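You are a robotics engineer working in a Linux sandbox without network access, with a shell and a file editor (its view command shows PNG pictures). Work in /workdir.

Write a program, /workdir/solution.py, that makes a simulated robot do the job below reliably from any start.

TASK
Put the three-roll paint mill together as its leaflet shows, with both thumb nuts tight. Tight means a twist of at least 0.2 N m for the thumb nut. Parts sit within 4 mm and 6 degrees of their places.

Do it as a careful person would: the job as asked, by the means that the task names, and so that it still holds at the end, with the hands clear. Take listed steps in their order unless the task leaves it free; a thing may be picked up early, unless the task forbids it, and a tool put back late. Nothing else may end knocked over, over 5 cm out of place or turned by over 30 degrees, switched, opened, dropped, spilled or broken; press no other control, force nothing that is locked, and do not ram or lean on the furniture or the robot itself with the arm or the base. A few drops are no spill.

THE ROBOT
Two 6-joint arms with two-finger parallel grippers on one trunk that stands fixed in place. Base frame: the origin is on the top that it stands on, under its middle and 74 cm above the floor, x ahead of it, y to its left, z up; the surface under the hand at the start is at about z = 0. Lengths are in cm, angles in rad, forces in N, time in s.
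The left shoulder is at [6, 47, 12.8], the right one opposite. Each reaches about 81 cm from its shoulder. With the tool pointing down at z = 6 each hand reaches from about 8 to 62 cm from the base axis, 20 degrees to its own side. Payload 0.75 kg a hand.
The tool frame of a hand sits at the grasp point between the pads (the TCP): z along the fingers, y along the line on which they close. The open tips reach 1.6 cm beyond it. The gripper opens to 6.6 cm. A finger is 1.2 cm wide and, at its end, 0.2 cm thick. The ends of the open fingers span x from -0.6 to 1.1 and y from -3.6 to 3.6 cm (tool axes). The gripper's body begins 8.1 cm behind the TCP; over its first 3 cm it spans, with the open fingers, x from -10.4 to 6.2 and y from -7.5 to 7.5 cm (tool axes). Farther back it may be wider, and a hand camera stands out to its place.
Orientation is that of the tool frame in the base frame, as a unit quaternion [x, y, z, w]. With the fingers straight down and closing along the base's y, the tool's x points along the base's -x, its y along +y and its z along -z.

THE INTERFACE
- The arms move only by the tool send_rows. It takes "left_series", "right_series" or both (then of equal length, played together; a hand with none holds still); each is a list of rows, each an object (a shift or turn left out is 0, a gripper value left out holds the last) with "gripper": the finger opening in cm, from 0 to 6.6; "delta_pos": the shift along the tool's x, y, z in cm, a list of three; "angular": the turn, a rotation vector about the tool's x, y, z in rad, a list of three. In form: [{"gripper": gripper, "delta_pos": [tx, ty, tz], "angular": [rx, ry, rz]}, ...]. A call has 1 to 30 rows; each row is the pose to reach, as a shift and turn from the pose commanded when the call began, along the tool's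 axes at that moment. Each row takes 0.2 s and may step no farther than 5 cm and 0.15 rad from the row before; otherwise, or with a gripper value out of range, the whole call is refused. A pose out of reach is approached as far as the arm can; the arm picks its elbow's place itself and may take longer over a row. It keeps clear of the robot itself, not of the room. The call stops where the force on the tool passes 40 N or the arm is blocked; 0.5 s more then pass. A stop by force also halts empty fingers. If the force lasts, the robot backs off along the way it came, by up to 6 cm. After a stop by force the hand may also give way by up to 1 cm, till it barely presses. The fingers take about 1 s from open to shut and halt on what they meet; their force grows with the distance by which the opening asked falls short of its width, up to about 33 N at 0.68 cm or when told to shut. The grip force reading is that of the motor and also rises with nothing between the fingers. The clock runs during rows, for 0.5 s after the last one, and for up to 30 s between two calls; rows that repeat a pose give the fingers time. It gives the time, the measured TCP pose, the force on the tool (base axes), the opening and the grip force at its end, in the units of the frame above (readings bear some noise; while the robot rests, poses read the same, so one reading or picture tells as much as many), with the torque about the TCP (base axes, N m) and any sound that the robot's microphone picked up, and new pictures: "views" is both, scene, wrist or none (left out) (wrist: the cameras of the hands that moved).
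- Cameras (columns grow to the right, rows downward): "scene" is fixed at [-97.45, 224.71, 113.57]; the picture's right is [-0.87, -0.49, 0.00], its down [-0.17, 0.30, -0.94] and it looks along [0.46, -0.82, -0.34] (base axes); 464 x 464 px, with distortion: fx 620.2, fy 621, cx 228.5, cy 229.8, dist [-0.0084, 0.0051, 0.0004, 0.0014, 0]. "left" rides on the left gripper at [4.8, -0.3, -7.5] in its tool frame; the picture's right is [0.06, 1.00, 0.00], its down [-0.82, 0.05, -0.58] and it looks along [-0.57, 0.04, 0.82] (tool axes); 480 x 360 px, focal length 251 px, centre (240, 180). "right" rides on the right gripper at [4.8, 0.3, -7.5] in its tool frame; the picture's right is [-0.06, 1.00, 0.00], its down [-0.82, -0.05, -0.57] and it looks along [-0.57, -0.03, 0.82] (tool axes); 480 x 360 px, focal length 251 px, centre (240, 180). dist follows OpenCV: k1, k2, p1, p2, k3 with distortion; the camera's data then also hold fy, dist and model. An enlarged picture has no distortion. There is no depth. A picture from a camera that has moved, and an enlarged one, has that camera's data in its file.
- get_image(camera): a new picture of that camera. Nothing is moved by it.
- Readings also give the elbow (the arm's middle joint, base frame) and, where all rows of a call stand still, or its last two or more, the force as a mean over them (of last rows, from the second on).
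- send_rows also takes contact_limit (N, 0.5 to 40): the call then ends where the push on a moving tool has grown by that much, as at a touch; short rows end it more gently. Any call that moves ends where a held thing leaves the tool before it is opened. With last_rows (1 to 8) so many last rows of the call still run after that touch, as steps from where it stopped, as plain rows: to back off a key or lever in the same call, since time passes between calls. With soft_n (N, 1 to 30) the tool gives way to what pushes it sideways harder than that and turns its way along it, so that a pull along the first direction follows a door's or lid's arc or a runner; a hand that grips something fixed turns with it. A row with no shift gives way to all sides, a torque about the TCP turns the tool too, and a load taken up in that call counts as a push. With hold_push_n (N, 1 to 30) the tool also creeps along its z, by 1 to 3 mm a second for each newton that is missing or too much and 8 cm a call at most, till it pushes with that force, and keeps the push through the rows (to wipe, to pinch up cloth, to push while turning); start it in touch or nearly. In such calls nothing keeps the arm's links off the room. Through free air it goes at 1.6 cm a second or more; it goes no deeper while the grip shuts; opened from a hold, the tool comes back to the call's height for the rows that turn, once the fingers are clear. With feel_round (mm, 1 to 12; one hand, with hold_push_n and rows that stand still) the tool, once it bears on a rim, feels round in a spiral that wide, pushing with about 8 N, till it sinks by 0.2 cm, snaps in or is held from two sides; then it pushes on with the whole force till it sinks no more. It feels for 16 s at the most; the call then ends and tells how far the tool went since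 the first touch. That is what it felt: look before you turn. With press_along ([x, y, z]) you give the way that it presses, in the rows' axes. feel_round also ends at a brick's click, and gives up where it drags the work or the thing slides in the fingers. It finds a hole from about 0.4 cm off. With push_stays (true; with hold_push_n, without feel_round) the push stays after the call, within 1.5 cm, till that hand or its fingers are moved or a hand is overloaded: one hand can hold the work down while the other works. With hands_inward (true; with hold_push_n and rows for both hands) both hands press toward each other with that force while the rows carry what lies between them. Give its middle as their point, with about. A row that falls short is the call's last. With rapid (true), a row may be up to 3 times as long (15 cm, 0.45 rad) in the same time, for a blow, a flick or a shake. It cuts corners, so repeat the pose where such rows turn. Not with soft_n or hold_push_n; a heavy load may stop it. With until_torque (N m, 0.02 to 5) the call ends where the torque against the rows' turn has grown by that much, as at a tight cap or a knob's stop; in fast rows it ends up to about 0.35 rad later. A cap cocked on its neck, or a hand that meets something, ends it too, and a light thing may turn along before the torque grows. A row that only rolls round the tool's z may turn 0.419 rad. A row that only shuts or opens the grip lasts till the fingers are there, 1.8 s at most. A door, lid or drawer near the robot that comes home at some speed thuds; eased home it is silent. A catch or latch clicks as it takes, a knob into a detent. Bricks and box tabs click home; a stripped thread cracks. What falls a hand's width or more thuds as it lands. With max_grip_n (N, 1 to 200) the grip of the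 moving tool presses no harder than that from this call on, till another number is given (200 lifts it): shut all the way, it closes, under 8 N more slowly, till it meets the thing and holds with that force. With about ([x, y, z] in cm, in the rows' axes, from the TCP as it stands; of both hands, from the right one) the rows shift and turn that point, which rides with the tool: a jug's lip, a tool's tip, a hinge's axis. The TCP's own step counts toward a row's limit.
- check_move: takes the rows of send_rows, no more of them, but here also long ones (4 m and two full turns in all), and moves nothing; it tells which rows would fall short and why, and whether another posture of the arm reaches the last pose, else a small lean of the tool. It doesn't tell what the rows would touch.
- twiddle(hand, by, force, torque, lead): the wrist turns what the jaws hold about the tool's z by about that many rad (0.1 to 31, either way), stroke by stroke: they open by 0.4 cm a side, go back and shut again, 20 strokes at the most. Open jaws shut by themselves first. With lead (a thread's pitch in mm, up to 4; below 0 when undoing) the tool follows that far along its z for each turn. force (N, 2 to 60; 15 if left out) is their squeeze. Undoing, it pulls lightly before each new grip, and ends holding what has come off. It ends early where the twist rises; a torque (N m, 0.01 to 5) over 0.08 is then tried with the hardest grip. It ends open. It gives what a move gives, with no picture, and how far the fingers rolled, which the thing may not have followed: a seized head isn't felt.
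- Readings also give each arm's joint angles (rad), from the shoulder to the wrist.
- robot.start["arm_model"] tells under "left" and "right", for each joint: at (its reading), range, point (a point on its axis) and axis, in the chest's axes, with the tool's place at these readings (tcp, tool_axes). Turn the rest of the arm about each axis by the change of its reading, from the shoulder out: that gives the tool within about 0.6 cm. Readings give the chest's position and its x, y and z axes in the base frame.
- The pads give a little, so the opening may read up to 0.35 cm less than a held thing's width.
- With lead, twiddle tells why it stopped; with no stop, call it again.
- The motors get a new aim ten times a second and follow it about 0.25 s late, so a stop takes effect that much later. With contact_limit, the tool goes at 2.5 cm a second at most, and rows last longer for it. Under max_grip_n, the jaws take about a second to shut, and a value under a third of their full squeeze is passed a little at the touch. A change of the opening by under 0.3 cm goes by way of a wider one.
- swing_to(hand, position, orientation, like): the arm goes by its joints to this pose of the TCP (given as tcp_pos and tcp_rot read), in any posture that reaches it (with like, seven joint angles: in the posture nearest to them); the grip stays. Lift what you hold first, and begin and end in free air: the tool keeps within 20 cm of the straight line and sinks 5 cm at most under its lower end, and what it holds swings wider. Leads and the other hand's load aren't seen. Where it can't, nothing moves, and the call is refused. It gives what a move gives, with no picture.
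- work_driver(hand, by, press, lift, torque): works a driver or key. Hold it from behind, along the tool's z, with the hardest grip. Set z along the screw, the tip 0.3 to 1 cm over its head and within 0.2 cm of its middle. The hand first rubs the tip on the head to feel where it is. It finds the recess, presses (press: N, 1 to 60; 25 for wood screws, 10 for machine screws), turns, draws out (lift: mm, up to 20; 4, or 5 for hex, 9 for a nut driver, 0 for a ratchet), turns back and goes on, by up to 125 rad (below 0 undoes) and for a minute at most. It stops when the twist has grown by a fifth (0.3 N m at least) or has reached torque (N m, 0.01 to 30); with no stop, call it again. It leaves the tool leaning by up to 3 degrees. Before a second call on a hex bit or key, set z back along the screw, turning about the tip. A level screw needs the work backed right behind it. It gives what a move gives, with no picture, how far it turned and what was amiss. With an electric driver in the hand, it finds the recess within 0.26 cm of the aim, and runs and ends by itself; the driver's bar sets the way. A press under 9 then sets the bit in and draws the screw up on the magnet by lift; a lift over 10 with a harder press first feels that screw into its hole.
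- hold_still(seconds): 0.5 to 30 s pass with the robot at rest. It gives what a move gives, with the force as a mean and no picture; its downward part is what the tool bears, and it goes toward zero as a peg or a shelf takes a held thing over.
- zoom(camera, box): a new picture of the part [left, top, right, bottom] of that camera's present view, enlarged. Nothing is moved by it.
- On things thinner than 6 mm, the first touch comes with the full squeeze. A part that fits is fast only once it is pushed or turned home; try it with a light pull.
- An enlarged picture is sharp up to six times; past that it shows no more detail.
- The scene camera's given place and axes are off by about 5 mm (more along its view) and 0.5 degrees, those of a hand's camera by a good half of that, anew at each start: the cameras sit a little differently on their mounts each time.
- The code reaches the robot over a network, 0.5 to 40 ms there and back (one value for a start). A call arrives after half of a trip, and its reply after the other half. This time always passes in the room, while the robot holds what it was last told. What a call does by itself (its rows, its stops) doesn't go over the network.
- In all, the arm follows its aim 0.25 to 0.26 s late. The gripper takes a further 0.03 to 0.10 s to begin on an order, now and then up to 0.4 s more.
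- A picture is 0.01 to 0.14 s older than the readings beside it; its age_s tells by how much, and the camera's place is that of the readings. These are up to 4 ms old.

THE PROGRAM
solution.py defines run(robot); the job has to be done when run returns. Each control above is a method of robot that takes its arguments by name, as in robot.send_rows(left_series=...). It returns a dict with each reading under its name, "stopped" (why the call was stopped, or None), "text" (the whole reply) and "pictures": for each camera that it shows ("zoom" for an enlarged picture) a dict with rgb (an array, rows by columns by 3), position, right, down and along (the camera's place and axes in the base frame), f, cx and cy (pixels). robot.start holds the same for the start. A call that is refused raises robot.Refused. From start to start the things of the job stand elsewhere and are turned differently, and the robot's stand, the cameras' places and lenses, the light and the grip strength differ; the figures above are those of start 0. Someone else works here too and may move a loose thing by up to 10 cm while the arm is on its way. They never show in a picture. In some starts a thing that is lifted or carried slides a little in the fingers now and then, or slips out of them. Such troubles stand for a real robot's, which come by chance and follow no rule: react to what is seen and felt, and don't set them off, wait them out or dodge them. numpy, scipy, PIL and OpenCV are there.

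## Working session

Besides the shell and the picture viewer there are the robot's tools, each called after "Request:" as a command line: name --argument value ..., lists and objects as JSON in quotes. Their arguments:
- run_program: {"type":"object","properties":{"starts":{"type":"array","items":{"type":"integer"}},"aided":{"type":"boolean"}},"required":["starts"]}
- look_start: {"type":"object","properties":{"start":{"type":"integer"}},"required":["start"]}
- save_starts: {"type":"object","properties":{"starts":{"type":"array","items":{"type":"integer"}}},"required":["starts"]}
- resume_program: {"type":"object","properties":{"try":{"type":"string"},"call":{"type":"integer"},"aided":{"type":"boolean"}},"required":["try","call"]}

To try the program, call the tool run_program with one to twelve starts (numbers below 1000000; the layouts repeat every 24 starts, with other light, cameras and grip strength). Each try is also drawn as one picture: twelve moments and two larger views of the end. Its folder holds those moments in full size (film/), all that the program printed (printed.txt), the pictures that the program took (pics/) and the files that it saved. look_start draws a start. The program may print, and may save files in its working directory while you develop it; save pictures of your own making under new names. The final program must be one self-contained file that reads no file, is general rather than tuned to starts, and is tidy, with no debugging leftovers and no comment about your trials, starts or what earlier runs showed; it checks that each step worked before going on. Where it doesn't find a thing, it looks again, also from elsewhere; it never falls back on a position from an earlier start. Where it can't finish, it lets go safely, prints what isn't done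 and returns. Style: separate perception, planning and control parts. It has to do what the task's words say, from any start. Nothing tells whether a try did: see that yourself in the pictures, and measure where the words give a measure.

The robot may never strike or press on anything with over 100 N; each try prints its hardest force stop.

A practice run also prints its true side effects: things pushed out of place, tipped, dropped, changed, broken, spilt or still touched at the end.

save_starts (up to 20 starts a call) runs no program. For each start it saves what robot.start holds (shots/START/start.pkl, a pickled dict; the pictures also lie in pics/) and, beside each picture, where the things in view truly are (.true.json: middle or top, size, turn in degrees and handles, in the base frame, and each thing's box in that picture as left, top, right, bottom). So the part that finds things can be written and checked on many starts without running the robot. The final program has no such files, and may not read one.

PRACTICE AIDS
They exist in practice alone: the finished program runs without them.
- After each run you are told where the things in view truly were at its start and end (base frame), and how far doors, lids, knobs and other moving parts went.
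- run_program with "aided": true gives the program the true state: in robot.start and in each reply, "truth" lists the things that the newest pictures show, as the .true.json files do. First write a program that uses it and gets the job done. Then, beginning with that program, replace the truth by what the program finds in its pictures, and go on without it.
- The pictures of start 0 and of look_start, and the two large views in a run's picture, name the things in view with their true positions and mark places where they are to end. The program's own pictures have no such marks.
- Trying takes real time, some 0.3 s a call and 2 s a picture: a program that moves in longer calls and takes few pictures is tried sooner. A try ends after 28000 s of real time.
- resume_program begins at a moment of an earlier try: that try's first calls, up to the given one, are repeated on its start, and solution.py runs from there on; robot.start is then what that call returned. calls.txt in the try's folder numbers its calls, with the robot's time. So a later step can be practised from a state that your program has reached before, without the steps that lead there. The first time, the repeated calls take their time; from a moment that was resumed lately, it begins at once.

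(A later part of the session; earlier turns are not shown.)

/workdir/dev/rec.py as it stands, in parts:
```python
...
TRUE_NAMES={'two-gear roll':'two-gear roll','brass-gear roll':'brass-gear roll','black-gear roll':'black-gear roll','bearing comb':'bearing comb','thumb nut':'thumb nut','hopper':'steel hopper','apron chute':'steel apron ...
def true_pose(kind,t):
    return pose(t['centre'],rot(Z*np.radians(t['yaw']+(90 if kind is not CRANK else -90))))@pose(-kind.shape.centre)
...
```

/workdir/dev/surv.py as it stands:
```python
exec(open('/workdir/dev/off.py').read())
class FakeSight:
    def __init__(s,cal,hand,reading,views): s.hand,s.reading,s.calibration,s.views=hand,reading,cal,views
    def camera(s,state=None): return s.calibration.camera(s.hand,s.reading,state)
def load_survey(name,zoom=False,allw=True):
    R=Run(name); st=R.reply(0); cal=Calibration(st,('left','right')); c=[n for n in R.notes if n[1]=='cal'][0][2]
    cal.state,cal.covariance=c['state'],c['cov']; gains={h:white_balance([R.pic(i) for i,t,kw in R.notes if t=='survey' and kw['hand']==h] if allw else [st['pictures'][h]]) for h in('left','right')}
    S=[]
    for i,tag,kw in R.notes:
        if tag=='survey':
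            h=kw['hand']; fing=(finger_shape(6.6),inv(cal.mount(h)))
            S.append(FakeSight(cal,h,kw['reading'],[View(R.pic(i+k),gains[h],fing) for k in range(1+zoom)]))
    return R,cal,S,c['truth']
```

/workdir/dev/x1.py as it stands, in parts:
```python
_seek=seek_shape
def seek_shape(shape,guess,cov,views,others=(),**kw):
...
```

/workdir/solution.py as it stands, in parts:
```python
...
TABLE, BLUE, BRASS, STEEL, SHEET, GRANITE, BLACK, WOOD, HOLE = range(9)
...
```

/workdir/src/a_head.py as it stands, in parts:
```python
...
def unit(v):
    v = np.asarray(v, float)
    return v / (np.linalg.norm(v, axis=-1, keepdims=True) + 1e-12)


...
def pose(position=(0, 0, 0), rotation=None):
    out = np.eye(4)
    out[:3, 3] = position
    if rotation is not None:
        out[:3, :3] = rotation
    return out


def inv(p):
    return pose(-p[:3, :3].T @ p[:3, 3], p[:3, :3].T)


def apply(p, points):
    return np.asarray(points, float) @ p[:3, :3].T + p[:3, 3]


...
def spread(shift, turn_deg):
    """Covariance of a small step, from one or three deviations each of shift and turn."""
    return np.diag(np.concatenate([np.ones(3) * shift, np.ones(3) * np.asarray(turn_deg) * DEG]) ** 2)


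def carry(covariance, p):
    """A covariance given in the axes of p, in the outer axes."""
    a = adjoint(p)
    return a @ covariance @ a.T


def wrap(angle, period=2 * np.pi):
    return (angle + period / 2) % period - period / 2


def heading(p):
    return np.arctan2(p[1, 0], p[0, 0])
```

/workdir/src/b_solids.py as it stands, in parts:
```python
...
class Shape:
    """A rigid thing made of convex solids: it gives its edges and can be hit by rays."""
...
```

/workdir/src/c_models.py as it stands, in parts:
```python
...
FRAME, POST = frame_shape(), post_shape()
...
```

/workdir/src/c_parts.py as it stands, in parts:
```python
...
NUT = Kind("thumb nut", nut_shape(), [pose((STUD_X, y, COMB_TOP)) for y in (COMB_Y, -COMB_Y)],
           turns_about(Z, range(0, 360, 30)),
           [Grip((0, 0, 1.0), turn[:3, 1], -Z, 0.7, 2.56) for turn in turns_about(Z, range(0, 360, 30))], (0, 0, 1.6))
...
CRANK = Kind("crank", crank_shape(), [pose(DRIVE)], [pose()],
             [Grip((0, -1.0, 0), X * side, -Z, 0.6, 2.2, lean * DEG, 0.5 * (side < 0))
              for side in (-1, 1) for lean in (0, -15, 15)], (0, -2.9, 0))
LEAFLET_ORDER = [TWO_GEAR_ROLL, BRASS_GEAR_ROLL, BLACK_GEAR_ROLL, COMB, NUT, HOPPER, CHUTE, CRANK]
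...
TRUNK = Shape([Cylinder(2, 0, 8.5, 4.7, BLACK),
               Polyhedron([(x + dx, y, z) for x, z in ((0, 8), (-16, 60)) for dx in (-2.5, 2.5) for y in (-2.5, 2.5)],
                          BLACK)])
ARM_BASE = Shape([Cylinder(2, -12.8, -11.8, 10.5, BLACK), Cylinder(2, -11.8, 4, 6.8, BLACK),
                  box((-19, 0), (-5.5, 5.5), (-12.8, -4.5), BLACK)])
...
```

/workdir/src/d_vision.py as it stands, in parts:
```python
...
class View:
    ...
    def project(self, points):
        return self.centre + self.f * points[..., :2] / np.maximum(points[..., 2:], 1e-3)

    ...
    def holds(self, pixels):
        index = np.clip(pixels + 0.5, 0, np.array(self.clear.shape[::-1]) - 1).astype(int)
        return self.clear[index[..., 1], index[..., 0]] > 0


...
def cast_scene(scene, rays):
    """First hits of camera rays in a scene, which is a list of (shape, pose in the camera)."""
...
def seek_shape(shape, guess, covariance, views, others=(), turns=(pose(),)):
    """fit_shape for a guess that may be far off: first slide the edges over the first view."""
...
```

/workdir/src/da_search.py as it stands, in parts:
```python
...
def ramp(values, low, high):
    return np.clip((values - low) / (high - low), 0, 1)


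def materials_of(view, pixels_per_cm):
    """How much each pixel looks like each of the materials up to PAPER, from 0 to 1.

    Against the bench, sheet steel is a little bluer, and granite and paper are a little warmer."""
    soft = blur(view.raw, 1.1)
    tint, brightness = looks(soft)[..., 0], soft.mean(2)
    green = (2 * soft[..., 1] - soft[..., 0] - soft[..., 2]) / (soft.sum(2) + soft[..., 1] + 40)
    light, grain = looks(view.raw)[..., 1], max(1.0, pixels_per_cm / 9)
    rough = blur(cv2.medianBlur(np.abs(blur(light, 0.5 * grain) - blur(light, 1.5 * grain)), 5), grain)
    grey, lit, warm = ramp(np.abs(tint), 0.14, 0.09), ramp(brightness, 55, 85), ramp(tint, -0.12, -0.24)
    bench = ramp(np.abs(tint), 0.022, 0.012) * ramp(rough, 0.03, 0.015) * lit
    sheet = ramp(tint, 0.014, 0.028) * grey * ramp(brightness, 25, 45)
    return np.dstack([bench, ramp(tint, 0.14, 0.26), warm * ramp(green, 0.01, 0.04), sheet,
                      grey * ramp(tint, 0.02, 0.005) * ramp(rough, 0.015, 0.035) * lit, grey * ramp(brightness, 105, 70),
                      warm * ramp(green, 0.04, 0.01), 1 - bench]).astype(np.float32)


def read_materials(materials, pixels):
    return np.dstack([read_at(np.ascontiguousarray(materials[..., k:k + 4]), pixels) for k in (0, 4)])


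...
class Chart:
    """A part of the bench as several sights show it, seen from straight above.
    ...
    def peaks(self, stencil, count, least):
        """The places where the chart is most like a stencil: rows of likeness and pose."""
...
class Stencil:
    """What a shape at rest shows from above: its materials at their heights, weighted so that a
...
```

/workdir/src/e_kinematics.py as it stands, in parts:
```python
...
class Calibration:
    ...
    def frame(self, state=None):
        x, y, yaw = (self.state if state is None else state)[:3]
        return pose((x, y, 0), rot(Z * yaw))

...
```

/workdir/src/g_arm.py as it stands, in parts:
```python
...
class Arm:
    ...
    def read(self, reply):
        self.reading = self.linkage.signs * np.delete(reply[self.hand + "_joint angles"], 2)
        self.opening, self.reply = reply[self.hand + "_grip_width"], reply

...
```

View /tmp/m0.png

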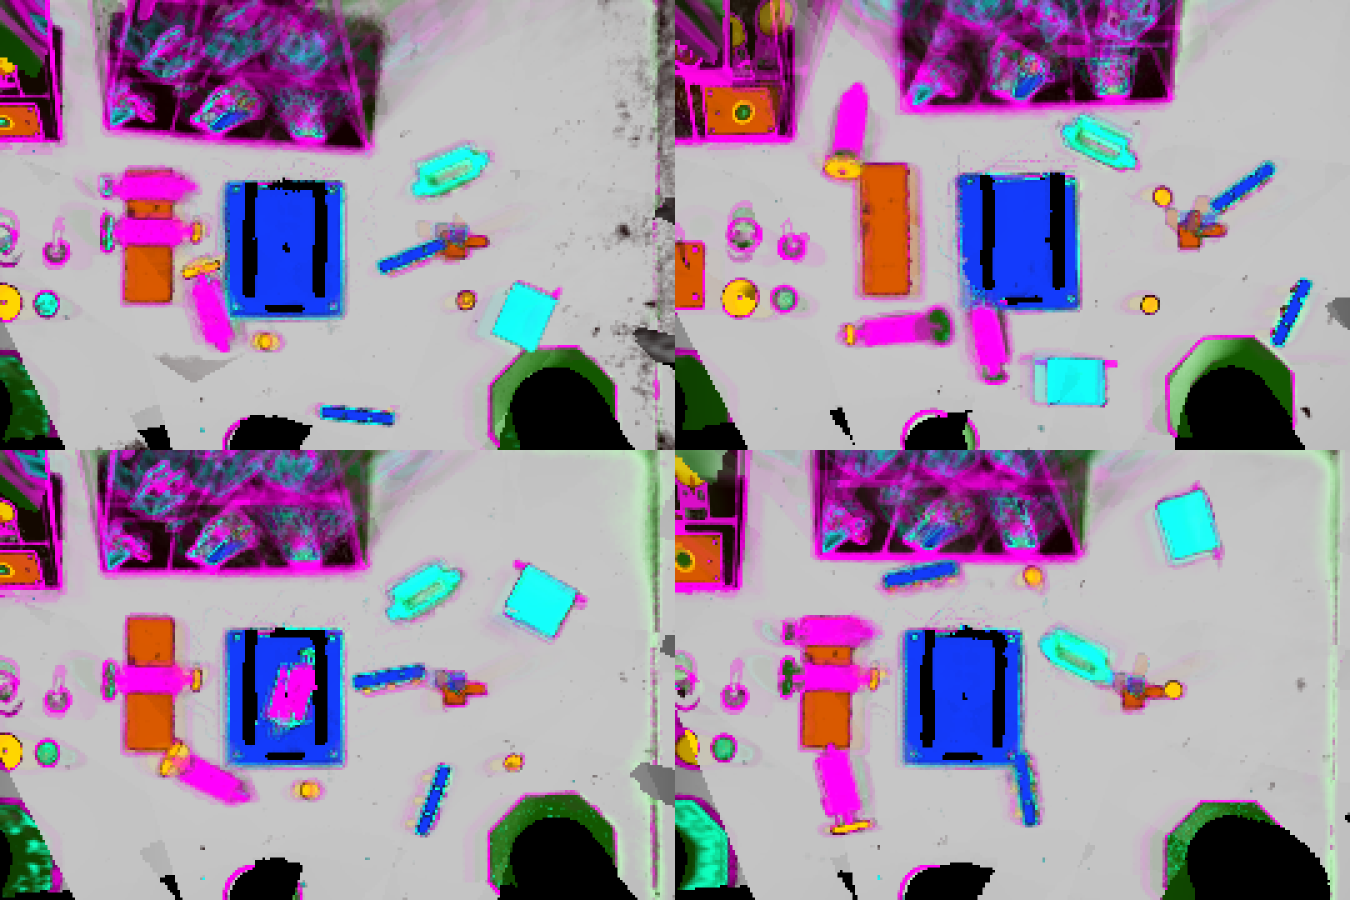

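```bash
cd /workdir; cat >> src/da_search.py <<'E'


def agreement(shape, place, sight, others):
    """How well a sight's materials suit a shape at a pose in its camera: from -1 to 1, the weight
    of that (it grows with the area compared), and the share of the shape that is in view."""
    view = sight.views[0]
    corners = view.project(apply(place, shape.corners))
    pixels = np.stack(np.meshgrid(*np.linspace(corners.min(0), corners.max(0), 48).T), -1)
    rays = view.rays(pixels).reshape(-1, 3)
    depth, material, _ = cast_scene([(shape, place)], rays)
    shown = np.isfinite(depth) & view.holds(pixels).ravel() & (depth < cast_scene(others, rays)[0] + 0.5)
    chosen = shown & (material < STEEL)
    shares = read_materials(sight.materials, pixels).reshape(len(rays), -1)[chosen, material[chosen]]
    counts = np.bincount(material[chosen], minlength=STEEL)
    means = np.bincount(material[chosen], shares, STEEL) / np.maximum(counts, 1)
    weights = np.sqrt(counts * np.ptp(corners, axis=0).prod() * (apply(place, shape.centre)[2] / view.f / 47) ** 2)
    return weights @ (2 * means - 1) / (weights.sum() + 1e-9), weights.sum(), shown.sum() / max(1, np.isfinite(depth).sum())
E
python3 - <<'E'
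s=open('/workdir/src/da_search.py').read()
s=s.replace("""    return np.dstack([bench, ramp(tint, 0.14, 0.26), warm * ramp(green, 0.01, 0.04), sheet,
                      grey * ramp(tint, 0.02, 0.005) * ramp(rough, 0.015, 0.035) * lit, grey * ramp(brightness, 105, 70),
""","""    granite = cv2.morphologyEx(grey * ramp(tint, 0.02, 0.005) * ramp(rough, 0.015, 0.035) * lit, cv2.MORPH_OPEN,
                               cv2.getStructuringElement(cv2.MORPH_ELLIPSE, (2 * int(0.8 * pixels_per_cm) + 1,) * 2))
    return np.dstack([bench, ramp(tint, 0.14, 0.26), warm * ramp(green, 0.01, 0.04), sheet,
                      granite, grey * ramp(brightness, 105, 70),
""")
open('/workdir/src/da_search.py','w').write(s)
E
cat > /tmp/t3.py <<'E'
exec(open('/workdir/dev/surv.py').read())
ST={k:[Stencil(k.shape,lift=l,yaws=(1 if k is NUT else 36)) for l in ((-0.3,0.8) if 'roll' in k.name else (0,))] for k in LEAFLET_ORDER[:-1]}
CS=Shape(CRANK.shape.solids+POST.solids)
for name in sys.argv[1:]:
    R,cal,S,T=load_survey(name)
    for s in S: s.materials=materials_of(s.views[0],6)
    fixed=[(TRUNK,pose())]+[(ARM_BASE,pose(l.shoulder)) for l in cal.linkages.values()]+[(FRAME,cal.frame())]
    ch=Chart(S,(0,72),(-66,42),fixed); print(name)
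    for k,sts in list(ST.items())+[(CRANK,[Stencil(CS)])]:
        shape=CS if k is CRANK else k.shape
        t=time.time(); P=sorted([p for st in sts for p in ch.peaks(st,6,0.25)],key=lambda p:-p[0]); t=time.time()-t
        tr=[true_pose(k,x) for x in T[TRUE_NAMES[k.name]]]
        print(' ',k.name,'%.1fs'%t)
        for sc,p in P[:7]:
            e=min([(np.linalg.norm((apply(p,k.shape.centre)-apply(q,k.shape.centre))[:2]),np.degrees(wrap(heading(p)-heading(q)))) for q in tr])
            res=[]
            for s in S:
                inw=inv(s.camera()); oth=[(a,inw@b) for a,b in fixed]; c=apply(inw@p,shape.centre)
                if c[2]>5 and s.views[0].holds(s.views[0].project(c)):
                    a=agreement(shape,inw@p,s,oth); res.append((a[2]**2*(-unit(c)@inw[:3,2])/np.linalg.norm(c),s,inw,oth))
            res.sort(key=lambda r:-r[0]); txt=''
            for _,s,inw,oth in res[:3]:
                f=seek_shape(shape,inw@p,carry(spread((0.5,0.5,0.5 if 'roll' in k.name else 0.15),(5 if 'roll' in k.name else 1,1,5)),pose(shape.centre)),s.views,oth)
                a=agreement(shape,f.place,s,oth); txt+=' | e%.2f a%.2f w%.1f v%.1f'%(f.score,*a)
            print('    %.2f err %.1f %4.0f'%(sc,*e),txt)
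E
sed -i 's/^_seek=seek_shape/_seek=seek_shape; VERBOSE=[0]/; s/^    print(.   fit %.2f n%d.%(f.score,f.count),d\[:3\],np.degrees(d\[3:\]).round(1)); return f/    if VERBOSE[0]: print("   fit %.2f n%d"%(f.score,f.count),d[:3],np.degrees(d[3:]).round(1))\n    return f/' dev/rec.py; python3 /tmp/t3.py 024_start3 024_start2
```

```text
024_start3
  two-gear roll 2.5s
    0.75 err 0.1    0  | e0.66 a0.83 w8.6 v0.8 | e0.69 a0.83 w8.7 v0.8 | e0.70 a0.69 w11.5 v1.0
    0.70 err 0.7    0  | e0.64 a0.77 w8.6 v0.8 | e0.63 a0.83 w8.8 v0.8 | e0.68 a0.67 w11.4 v1.0
    0.55 err 18.7  160  | e0.50 a0.34 w11.3 v1.0 | e0.44 a0.23 w11.4 v1.0 | e0.42 a0.31 w11.4 v1.0
    0.47 err 0.5 -180  | e0.57 a0.39 w9.6 v0.9 | e0.64 a0.41 w8.1 v0.6 | e0.60 a0.24 w8.4 v0.7
    0.47 err 22.5 -110  | e0.41 a-0.03 w9.6 v0.7 | e0.39 a-0.14 w9.3 v0.7 | e0.63 a-0.01 w8.9 v0.7
    0.47 err 18.5  160  | e0.46 a0.30 w11.2 v1.0 | e0.45 a0.20 w11.4 v1.0 | e0.44 a0.32 w11.4 v1.0
    0.46 err 0.1 -180  | e0.59 a0.41 w9.7 v0.9 | e0.64 a0.42 w8.2 v0.7 | e0.61 a0.22 w8.8 v0.7
  brass-gear roll 1.3s
    0.67 err 0.4   -3  | e0.53 a0.86 w9.0 v1.0 | e0.77 a0.84 w10.5 v1.0 | e0.57 a0.66 w9.3 v1.0
    0.65 err 17.6 -153  | e0.62 a0.58 w9.8 v1.0 | e0.61 a0.67 w8.2 v0.7 | e0.56 a0.56 w6.9 v0.7
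    0.63 err 17.4 -153  | e0.55 a0.56 w9.7 v1.0 | e0.61 a0.60 w8.3 v0.7 | e0.60 a0.58 w6.6 v0.7
    0.57 err 18.2   27  | e0.49 a0.17 w9.0 v0.9 | e0.64 a0.91 w7.0 v0.7 | e0.55 a0.02 w9.0 v1.0
    0.56 err 17.9   27  | e0.54 a0.22 w8.5 v0.9 | e0.65 a0.89 w7.0 v0.7 | e0.51 a-0.01 w9.1 v1.0
    0.55 err 18.1   97  | e0.59 a-0.05 w9.0 v0.9 | e0.44 a-0.12 w8.5 v0.8 | e0.41 a0.05 w7.6 v0.6
    0.55 err 19.0  -83  | e0.47 a0.03 w7.8 v0.6 | e0.72 a0.29 w6.7 v0.7 | e0.51 a0.03 w7.2 v0.7
  black-gear roll 1.5s
    0.79 err 23.2  104  | e0.59 a0.92 w7.4 v0.9 | e0.69 a0.91 w7.0 v0.9 | e0.77 a0.97 w5.9 v0.6
    0.75 err 23.3  104  | e0.59 a0.94 w7.4 v0.9 | e0.64 a0.92 w7.0 v0.9 | e0.70 a0.99 w6.0 v0.7
    0.63 err 22.5  -76  | e0.65 a0.55 w8.8 v1.0 | e0.75 a0.57 w7.5 v0.7 | e0.62 a0.93 w5.5 v0.8
    0.62 err 0.4   -6  | e0.56 a0.23 w6.6 v0.7 | e0.72 a0.55 w5.6 v0.8 | e0.62 a0.53 w6.5 v0.6
    0.61 err 0.3   -6  | e0.72 a0.52 w6.0 v0.8 | e0.63 a0.57 w6.7 v0.6 | e0.50 a0.28 w6.6 v0.7
    0.61 err 19.0  -96  | e0.57 a0.44 w8.1 v1.0 | e0.44 a0.38 w7.6 v1.0 | e0.47 a0.63 w6.9 v0.9
    0.60 err 19.3   74  | e0.59 a0.47 w8.1 v1.0 | e0.56 a0.38 w8.7 v1.0 | e0.59 a0.39 w7.8 v1.0
  bearing comb 0.1s
    0.76 err 9.1  -99  | e0.27 a0.57 w5.6 v1.0 | e0.34 a0.37 w6.2 v1.0 | e0.00 a0.00 w0.0 v0.0
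    0.74 err 9.1   81  | e0.29 a0.52 w5.7 v1.0 | e0.26 a0.39 w6.1 v1.0 | e0.00 a0.00 w0.0 v0.0
    0.73 err 25.1   81  | e0.29 a0.55 w5.8 v1.0 | e0.27 a0.29 w6.4 v1.0 | e0.00 a-0.85 w0.5 v0.0
    0.73 err 25.6  -99  | e0.24 a0.55 w5.8 v1.0 | e0.27 a0.30 w6.4 v1.0 | e0.00 a-0.98 w1.0 v0.0
    0.71 err 10.1  -99  | e0.35 a0.51 w5.8 v1.0 | e0.39 a0.40 w6.2 v1.0 | e0.36 a0.39 w5.6 v0.7
    0.70 err 24.7   81  | e0.25 a0.53 w5.7 v1.0 | e0.22 a0.28 w6.5 v1.0 | e0.00 a0.00 w0.0 v0.0
  thumb nut 0.1s
    0.84 err 0.4  -90  | e0.76 a0.72 w2.3 v1.0 | e0.69 a0.73 w2.5 v1.0 | e0.79 a0.60 w2.5 v1.0
    0.72 err 48.0  -90  | e0.27 a0.89 w2.5 v1.0 | e0.33 a0.84 w2.3 v1.0
    0.69 err 48.4  -90  | e0.12 a0.83 w2.5 v1.0 | e0.34 a0.77 w2.3 v1.0
    0.68 err 0.4  133  | e0.71 a0.80 w2.4 v1.0 | e0.19 a-0.12 w2.0 v0.8 | e0.51 a0.10 w2.3 v1.0
    0.60 err 66.1  -90  | e0.32 a0.47 w2.4 v1.0 | e0.00 a-1.00 w2.3 v1.0 | e0.01 a-1.00 w2.3 v1.0
    0.39 err 22.1  -90  | e0.15 a-0.14 w2.4 v1.0 | e0.38 a0.87 w2.5 v1.0 | e0.43 a0.46 w2.3 v1.0
  hopper 0.7s
    0.59 err 0.4    0  | e0.62 a0.85 w5.9 v1.0 | e0.74 a0.83 w7.1 v1.0 | e0.77 a0.84 w7.1 v1.0
    0.59 err 0.4 -180  | e0.62 a0.85 w5.9 v1.0 | e0.75 a0.82 w7.1 v1.0 | e0.78 a0.84 w7.1 v1.0
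    0.43 err 18.6 -100  | e0.25 a0.46 w6.0 v1.0 | e0.17 a0.55 w5.2 v0.7 | e0.23 a0.59 w5.5 v0.6
    0.43 err 18.6   80  | e0.26 a0.46 w6.0 v1.0 | e0.19 a0.58 w5.1 v0.7 | e0.21 a0.60 w5.5 v0.6
    0.41 err 18.5  -20  | e0.20 a0.66 w5.9 v1.0 | e0.23 a0.62 w6.9 v0.9 | e0.24 a0.51 w5.1 v0.6
    0.41 err 18.5  160  | e0.23 a0.67 w5.9 v1.0 | e0.24 a0.63 w6.9 v0.9 | e0.22 a0.49 w5.2 v0.7
  apron chute 0.3s
    0.91 err 0.7  179  | e0.58 a0.94 w8.6 v0.9 | e0.83 a0.86 w7.9 v0.9 | e0.68 a0.94 w7.2 v0.6
    0.90 err 0.7   -1  | e0.64 a0.95 w8.6 v0.9 | e0.87 a0.88 w7.9 v0.9 | e0.81 a0.95 w7.1 v0.6
    0.69 err 0.7   89  | e0.53 a0.53 w8.0 v1.0 | e0.38 a0.86 w8.0 v0.7 | e0.43 a0.85 w7.0 v0.5
    0.69 err 0.7  -91  | e0.50 a0.54 w8.0 v1.0 | e0.39 a0.86 w8.0 v0.8 | e0.49 a0.87 w7.0 v0.5
    0.44 err 20.4 -141  | e0.28 a-0.18 w8.9 v1.0 | e0.36 a0.18 w8.8 v1.0 | e0.57 a0.64 w7.7 v1.0
    0.43 err 19.7   79  | e0.30 a-0.19 w8.8 v1.0 | e0.36 a0.17 w8.9 v1.0 | e0.37 a0.51 w7.8 v1.0
  crank 0.7s
    0.56 err 0.3    0  | e0.72 a0.41 w6.6 v1.0 | e0.77 a0.45 w7.8 v1.0 | e0.50 a0.13 w7.0 v1.0
    0.40 err 3.1 -180  | e0.15 a-0.04 w6.7 v1.0 | e0.24 a-0.03 w7.3 v1.0 | e0.12 a-0.56 w7.2 v1.0
    0.37 err 2.2  -60  | e0.15 a-0.16 w6.2 v1.0 | e0.21 a-0.01 w7.6 v1.0 | e0.18 a-0.26 w8.0 v1.0
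    0.35 err 33.0 -180  | e0.06 a-0.32 w6.2 v0.9 | e0.15 a-0.18 w6.4 v0.9 | e0.04 a-0.36 w6.6 v0.9
    0.35 err 30.0   10  | e0.19 a-0.16 w6.2 v0.9 | e0.12 a-0.20 w6.8 v0.9 | e0.06 a-0.39 w6.2 v0.9
    0.35 err 30.9  -50  | e0.12 a-0.20 w6.5 v0.9 | e0.12 a-0.22 w6.8 v0.8 | e0.09 a-0.29 w7.1 v0.9
024_start2
  two-gear roll 2.5s
    0.66 err 0.7    5  | e0.40 a0.86 w11.2 v1.0 | e0.62 a0.88 w13.0 v1.0 | e0.59 a0.79 w11.3 v1.0
    0.57 err 33.9   75  | e0.64 a0.36 w10.5 v0.9 | e0.47 a0.14 w11.5 v1.0 | e0.41 a0.31 w11.3 v1.0
    0.53 err 0.7    5  | e0.39 a0.80 w11.3 v1.0 | e0.60 a0.85 w12.9 v1.0 | e0.50 a0.77 w11.3 v1.0
    0.49 err 33.5   75  | e0.54 a0.32 w10.3 v0.9 | e0.41 a0.28 w11.4 v1.0 | e0.52 a0.35 w11.2 v0.9
    0.46 err 0.7 -175  | e0.41 a-0.05 w11.4 v1.0 | e0.39 a-0.10 w12.8 v1.0 | e0.45 a-0.30 w11.4 v1.0
    0.43 err 33.9 -105  | e0.62 a0.20 w10.0 v0.8 | e0.59 a-0.11 w11.9 v1.0 | e0.44 a-0.10 w11.6 v1.0
    0.40 err 0.7 -175  | e0.46 a0.02 w10.6 v1.0 | e0.45 a-0.10 w12.8 v1.0 | e0.39 a-0.08 w11.5 v1.0
  brass-gear roll 1.2s
    0.75 err 0.9    1  | e0.66 a0.84 w10.0 v1.0 | e0.74 a0.96 w8.1 v0.8 | e0.66 a0.89 w9.6 v1.0
    0.63 err 1.3    1  | e0.62 a0.80 w9.9 v0.9 | e0.72 a0.95 w8.2 v0.8 | e0.65 a0.83 w9.6 v1.0
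    0.59 err 32.4  -69  | e0.43 a0.48 w9.2 v1.0 | e0.37 a0.37 w10.4 v1.0 | e0.41 a0.29 w9.5 v1.0
    0.54 err 32.3  111  | e0.39 a0.28 w9.4 v1.0 | e0.37 a0.19 w10.5 v1.0 | e0.48 a-0.08 w10.7 v1.0
    0.52 err 1.6 -179  | e0.56 a0.29 w9.5 v1.0 | e0.49 a0.23 w8.7 v0.9 | e0.40 a0.16 w9.1 v1.0
    0.52 err 32.4  -69  | e0.41 a0.36 w9.5 v1.0 | e0.46 a0.32 w10.4 v1.0 | e0.40 a0.26 w9.5 v1.0
    0.46 err 32.2  111  | e0.37 a0.23 w9.5 v1.0 | e0.41 a0.10 w10.6 v1.0 | e0.41 a-0.17 w9.5 v1.0
  black-gear roll 1.6s
    0.79 err 14.6   93  | e0.53 a0.96 w7.9 v1.0 | e0.47 a0.71 w8.5 v1.0 | e0.48 a0.83 w8.7 v1.0
    0.75 err 14.9   93  | e0.46 a0.93 w7.9 v1.0 | e0.43 a0.83 w8.8 v1.0 | e0.49 a0.82 w8.6 v1.0
    0.62 err 41.6  163  | e0.71 a0.53 w8.1 v1.0 | e0.60 a0.43 w7.6 v0.9 | e0.47 a0.43 w7.5 v1.0
    0.62 err 0.5    3  | e0.53 a0.79 w7.9 v1.0 | e0.51 a0.63 w7.8 v1.0 | e0.36 a0.79 w9.1 v1.0
    0.61 err 42.3  -17  | e0.57 a0.60 w8.2 v1.0 | e0.49 a0.65 w7.8 v0.9 | e0.56 a0.39 w7.8 v1.0
    0.60 err 15.7  -87  | e0.52 a0.48 w8.1 v1.0 | e0.46 a0.31 w8.8 v1.0 | e0.56 a0.36 w7.7 v1.0
    0.57 err 15.7  -87  | e0.51 a0.36 w8.1 v1.0 | e0.48 a0.30 w8.8 v1.0 | e0.60 a0.36 w7.7 v1.0
  bearing comb 0.1s
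    0.78 err 28.6 -124  | e0.26 a0.45 w6.0 v0.9 | e0.52 a0.78 w4.2 v0.9 | e0.35 a0.54 w5.0 v0.9
    0.76 err 29.9   56  | e0.29 a0.47 w6.3 v1.0 | e0.59 a0.77 w4.4 v1.0 | e0.35 a0.54 w5.0 v0.8
    0.76 err 29.5 -124  | e0.31 a0.46 w6.3 v1.0 | e0.61 a0.80 w4.4 v1.0 | e0.34 a0.55 w5.0 v0.8
    0.74 err 28.6   56  | e0.30 a0.45 w6.0 v0.9 | e0.49 a0.82 w4.2 v0.9 | e0.33 a0.52 w4.9 v0.8
    0.65 err 1.5   -2  | e0.51 a0.19 w5.9 v1.0 | e0.62 a0.07 w7.0 v1.0 | e0.47 a-0.06 w7.3 v1.0
    0.64 err 30.9 -124  | e0.58 a0.61 w4.4 v1.0 | e0.30 a0.26 w6.5 v1.0 | e0.26 a0.47 w5.1 v0.9
  thumb nut 0.1s
    0.87 err 1.4   77  | e0.86 a0.68 w2.3 v1.0 | e0.81 a0.69 w2.4 v1.0 | e0.75 a0.35 w2.3 v1.0
    0.82 err 1.0  135  | e0.76 a0.82 w2.3 v1.0 | e0.72 a0.30 w2.2 v1.0 | e0.65 a0.16 w2.3 v1.0
    0.62 err 65.1  135  | e0.32 a0.89 w2.3 v1.0 | e0.35 a0.91 w2.2 v1.0
    0.57 err 67.1  135  | e0.25 a0.92 w2.4 v1.0 | e0.18 a0.49 w2.2 v1.0
    0.54 err 66.4  135  | e0.13 a0.83 w2.4 v1.0 | e0.06 a-0.06 w2.3 v1.0 | e0.09 a0.27 w2.2 v1.0
    0.52 err 53.1   77  | e0.49 a0.79 w2.4 v1.0 | e0.34 a0.73 w2.5 v1.0 | e0.37 a0.81 w2.3 v1.0
  hopper 0.7s
    0.52 err 1.2   -4  | e0.76 a0.71 w7.6 v1.0 | e0.75 a0.54 w6.5 v1.0 | e0.72 a0.60 w6.0 v0.9
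    0.52 err 1.2  176  | e0.75 a0.71 w7.6 v1.0 | e0.76 a0.55 w6.5 v1.0 | e0.73 a0.60 w6.0 v0.9
    0.43 err 37.2  176  | e0.22 a0.51 w6.8 v1.0 | e0.19 a0.41 w6.7 v0.9
    0.43 err 37.2   -4  | e0.22 a0.53 w6.7 v1.0 | e0.19 a0.41 w6.7 v0.9
    0.42 err 37.2 -124  | e0.26 a0.44 w6.7 v1.0 | e0.19 a0.38 w6.7 v0.9
    0.42 err 37.2   56  | e0.26 a0.51 w6.8 v1.0 | e0.23 a0.41 w6.6 v0.8
  apron chute 0.2s
    0.87 err 0.8    2  | e0.89 a0.81 w7.7 v1.0 | e0.70 a0.84 w7.2 v0.7 | e0.90 a0.78 w7.1 v0.9
    0.84 err 0.8 -178  | e0.80 a0.81 w7.7 v1.0 | e0.62 a0.82 w7.2 v0.7 | e0.83 a0.80 w7.1 v0.9
    0.71 err 0.6   82  | e0.34 a0.59 w7.4 v1.0 | e0.50 a0.82 w6.2 v0.8
    0.71 err 0.6  -98  | e0.32 a0.59 w7.4 v1.0 | e0.51 a0.84 w6.1 v0.8
    0.36 err 4.3 -178  | e0.23 a-0.22 w8.4 v0.8 | e0.79 a0.76 w7.7 v1.0 | e0.52 a0.37 w7.1 v0.9
    0.35 err 4.4   -8  | e0.26 a-0.31 w8.8 v0.9 | e0.54 a0.48 w7.7 v1.0 | e0.50 a0.37 w7.1 v0.9
  crank 0.7s
    0.62 err 1.2    0  | e0.71 a0.51 w7.0 v1.0 | e0.69 a0.48 w7.2 v1.0 | e0.71 a0.52 w7.9 v1.0
    0.39 err 1.6  -60  | e0.15 a-0.12 w6.7 v1.0 | e0.17 a0.01 w6.5 v0.9 | e0.24 a-0.02 w7.8 v1.0
    0.37 err 84.9  110  | e0.18 a0.19 w6.8 v1.0 | e0.15 a0.08 w8.2 v1.0
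    0.35 err 29.9   90  | e0.04 a-0.23 w6.8 v1.0 | e0.05 a-0.35 w6.8 v1.0 | e0.03 a-0.32 w7.2 v1.0
    0.35 err 30.8  -90  | e0.09 a-0.23 w6.7 v1.0 | e0.08 a-0.21 w6.8 v0.9 | e0.08 a-0.22 w7.1 v1.0
    0.35 err 28.7    0  | e0.00 a-0.18 w6.3 v1.0 | e0.02 a-0.23 w7.1 v1.0 | e0.07 a-0.19 w6.7 v0.9
```

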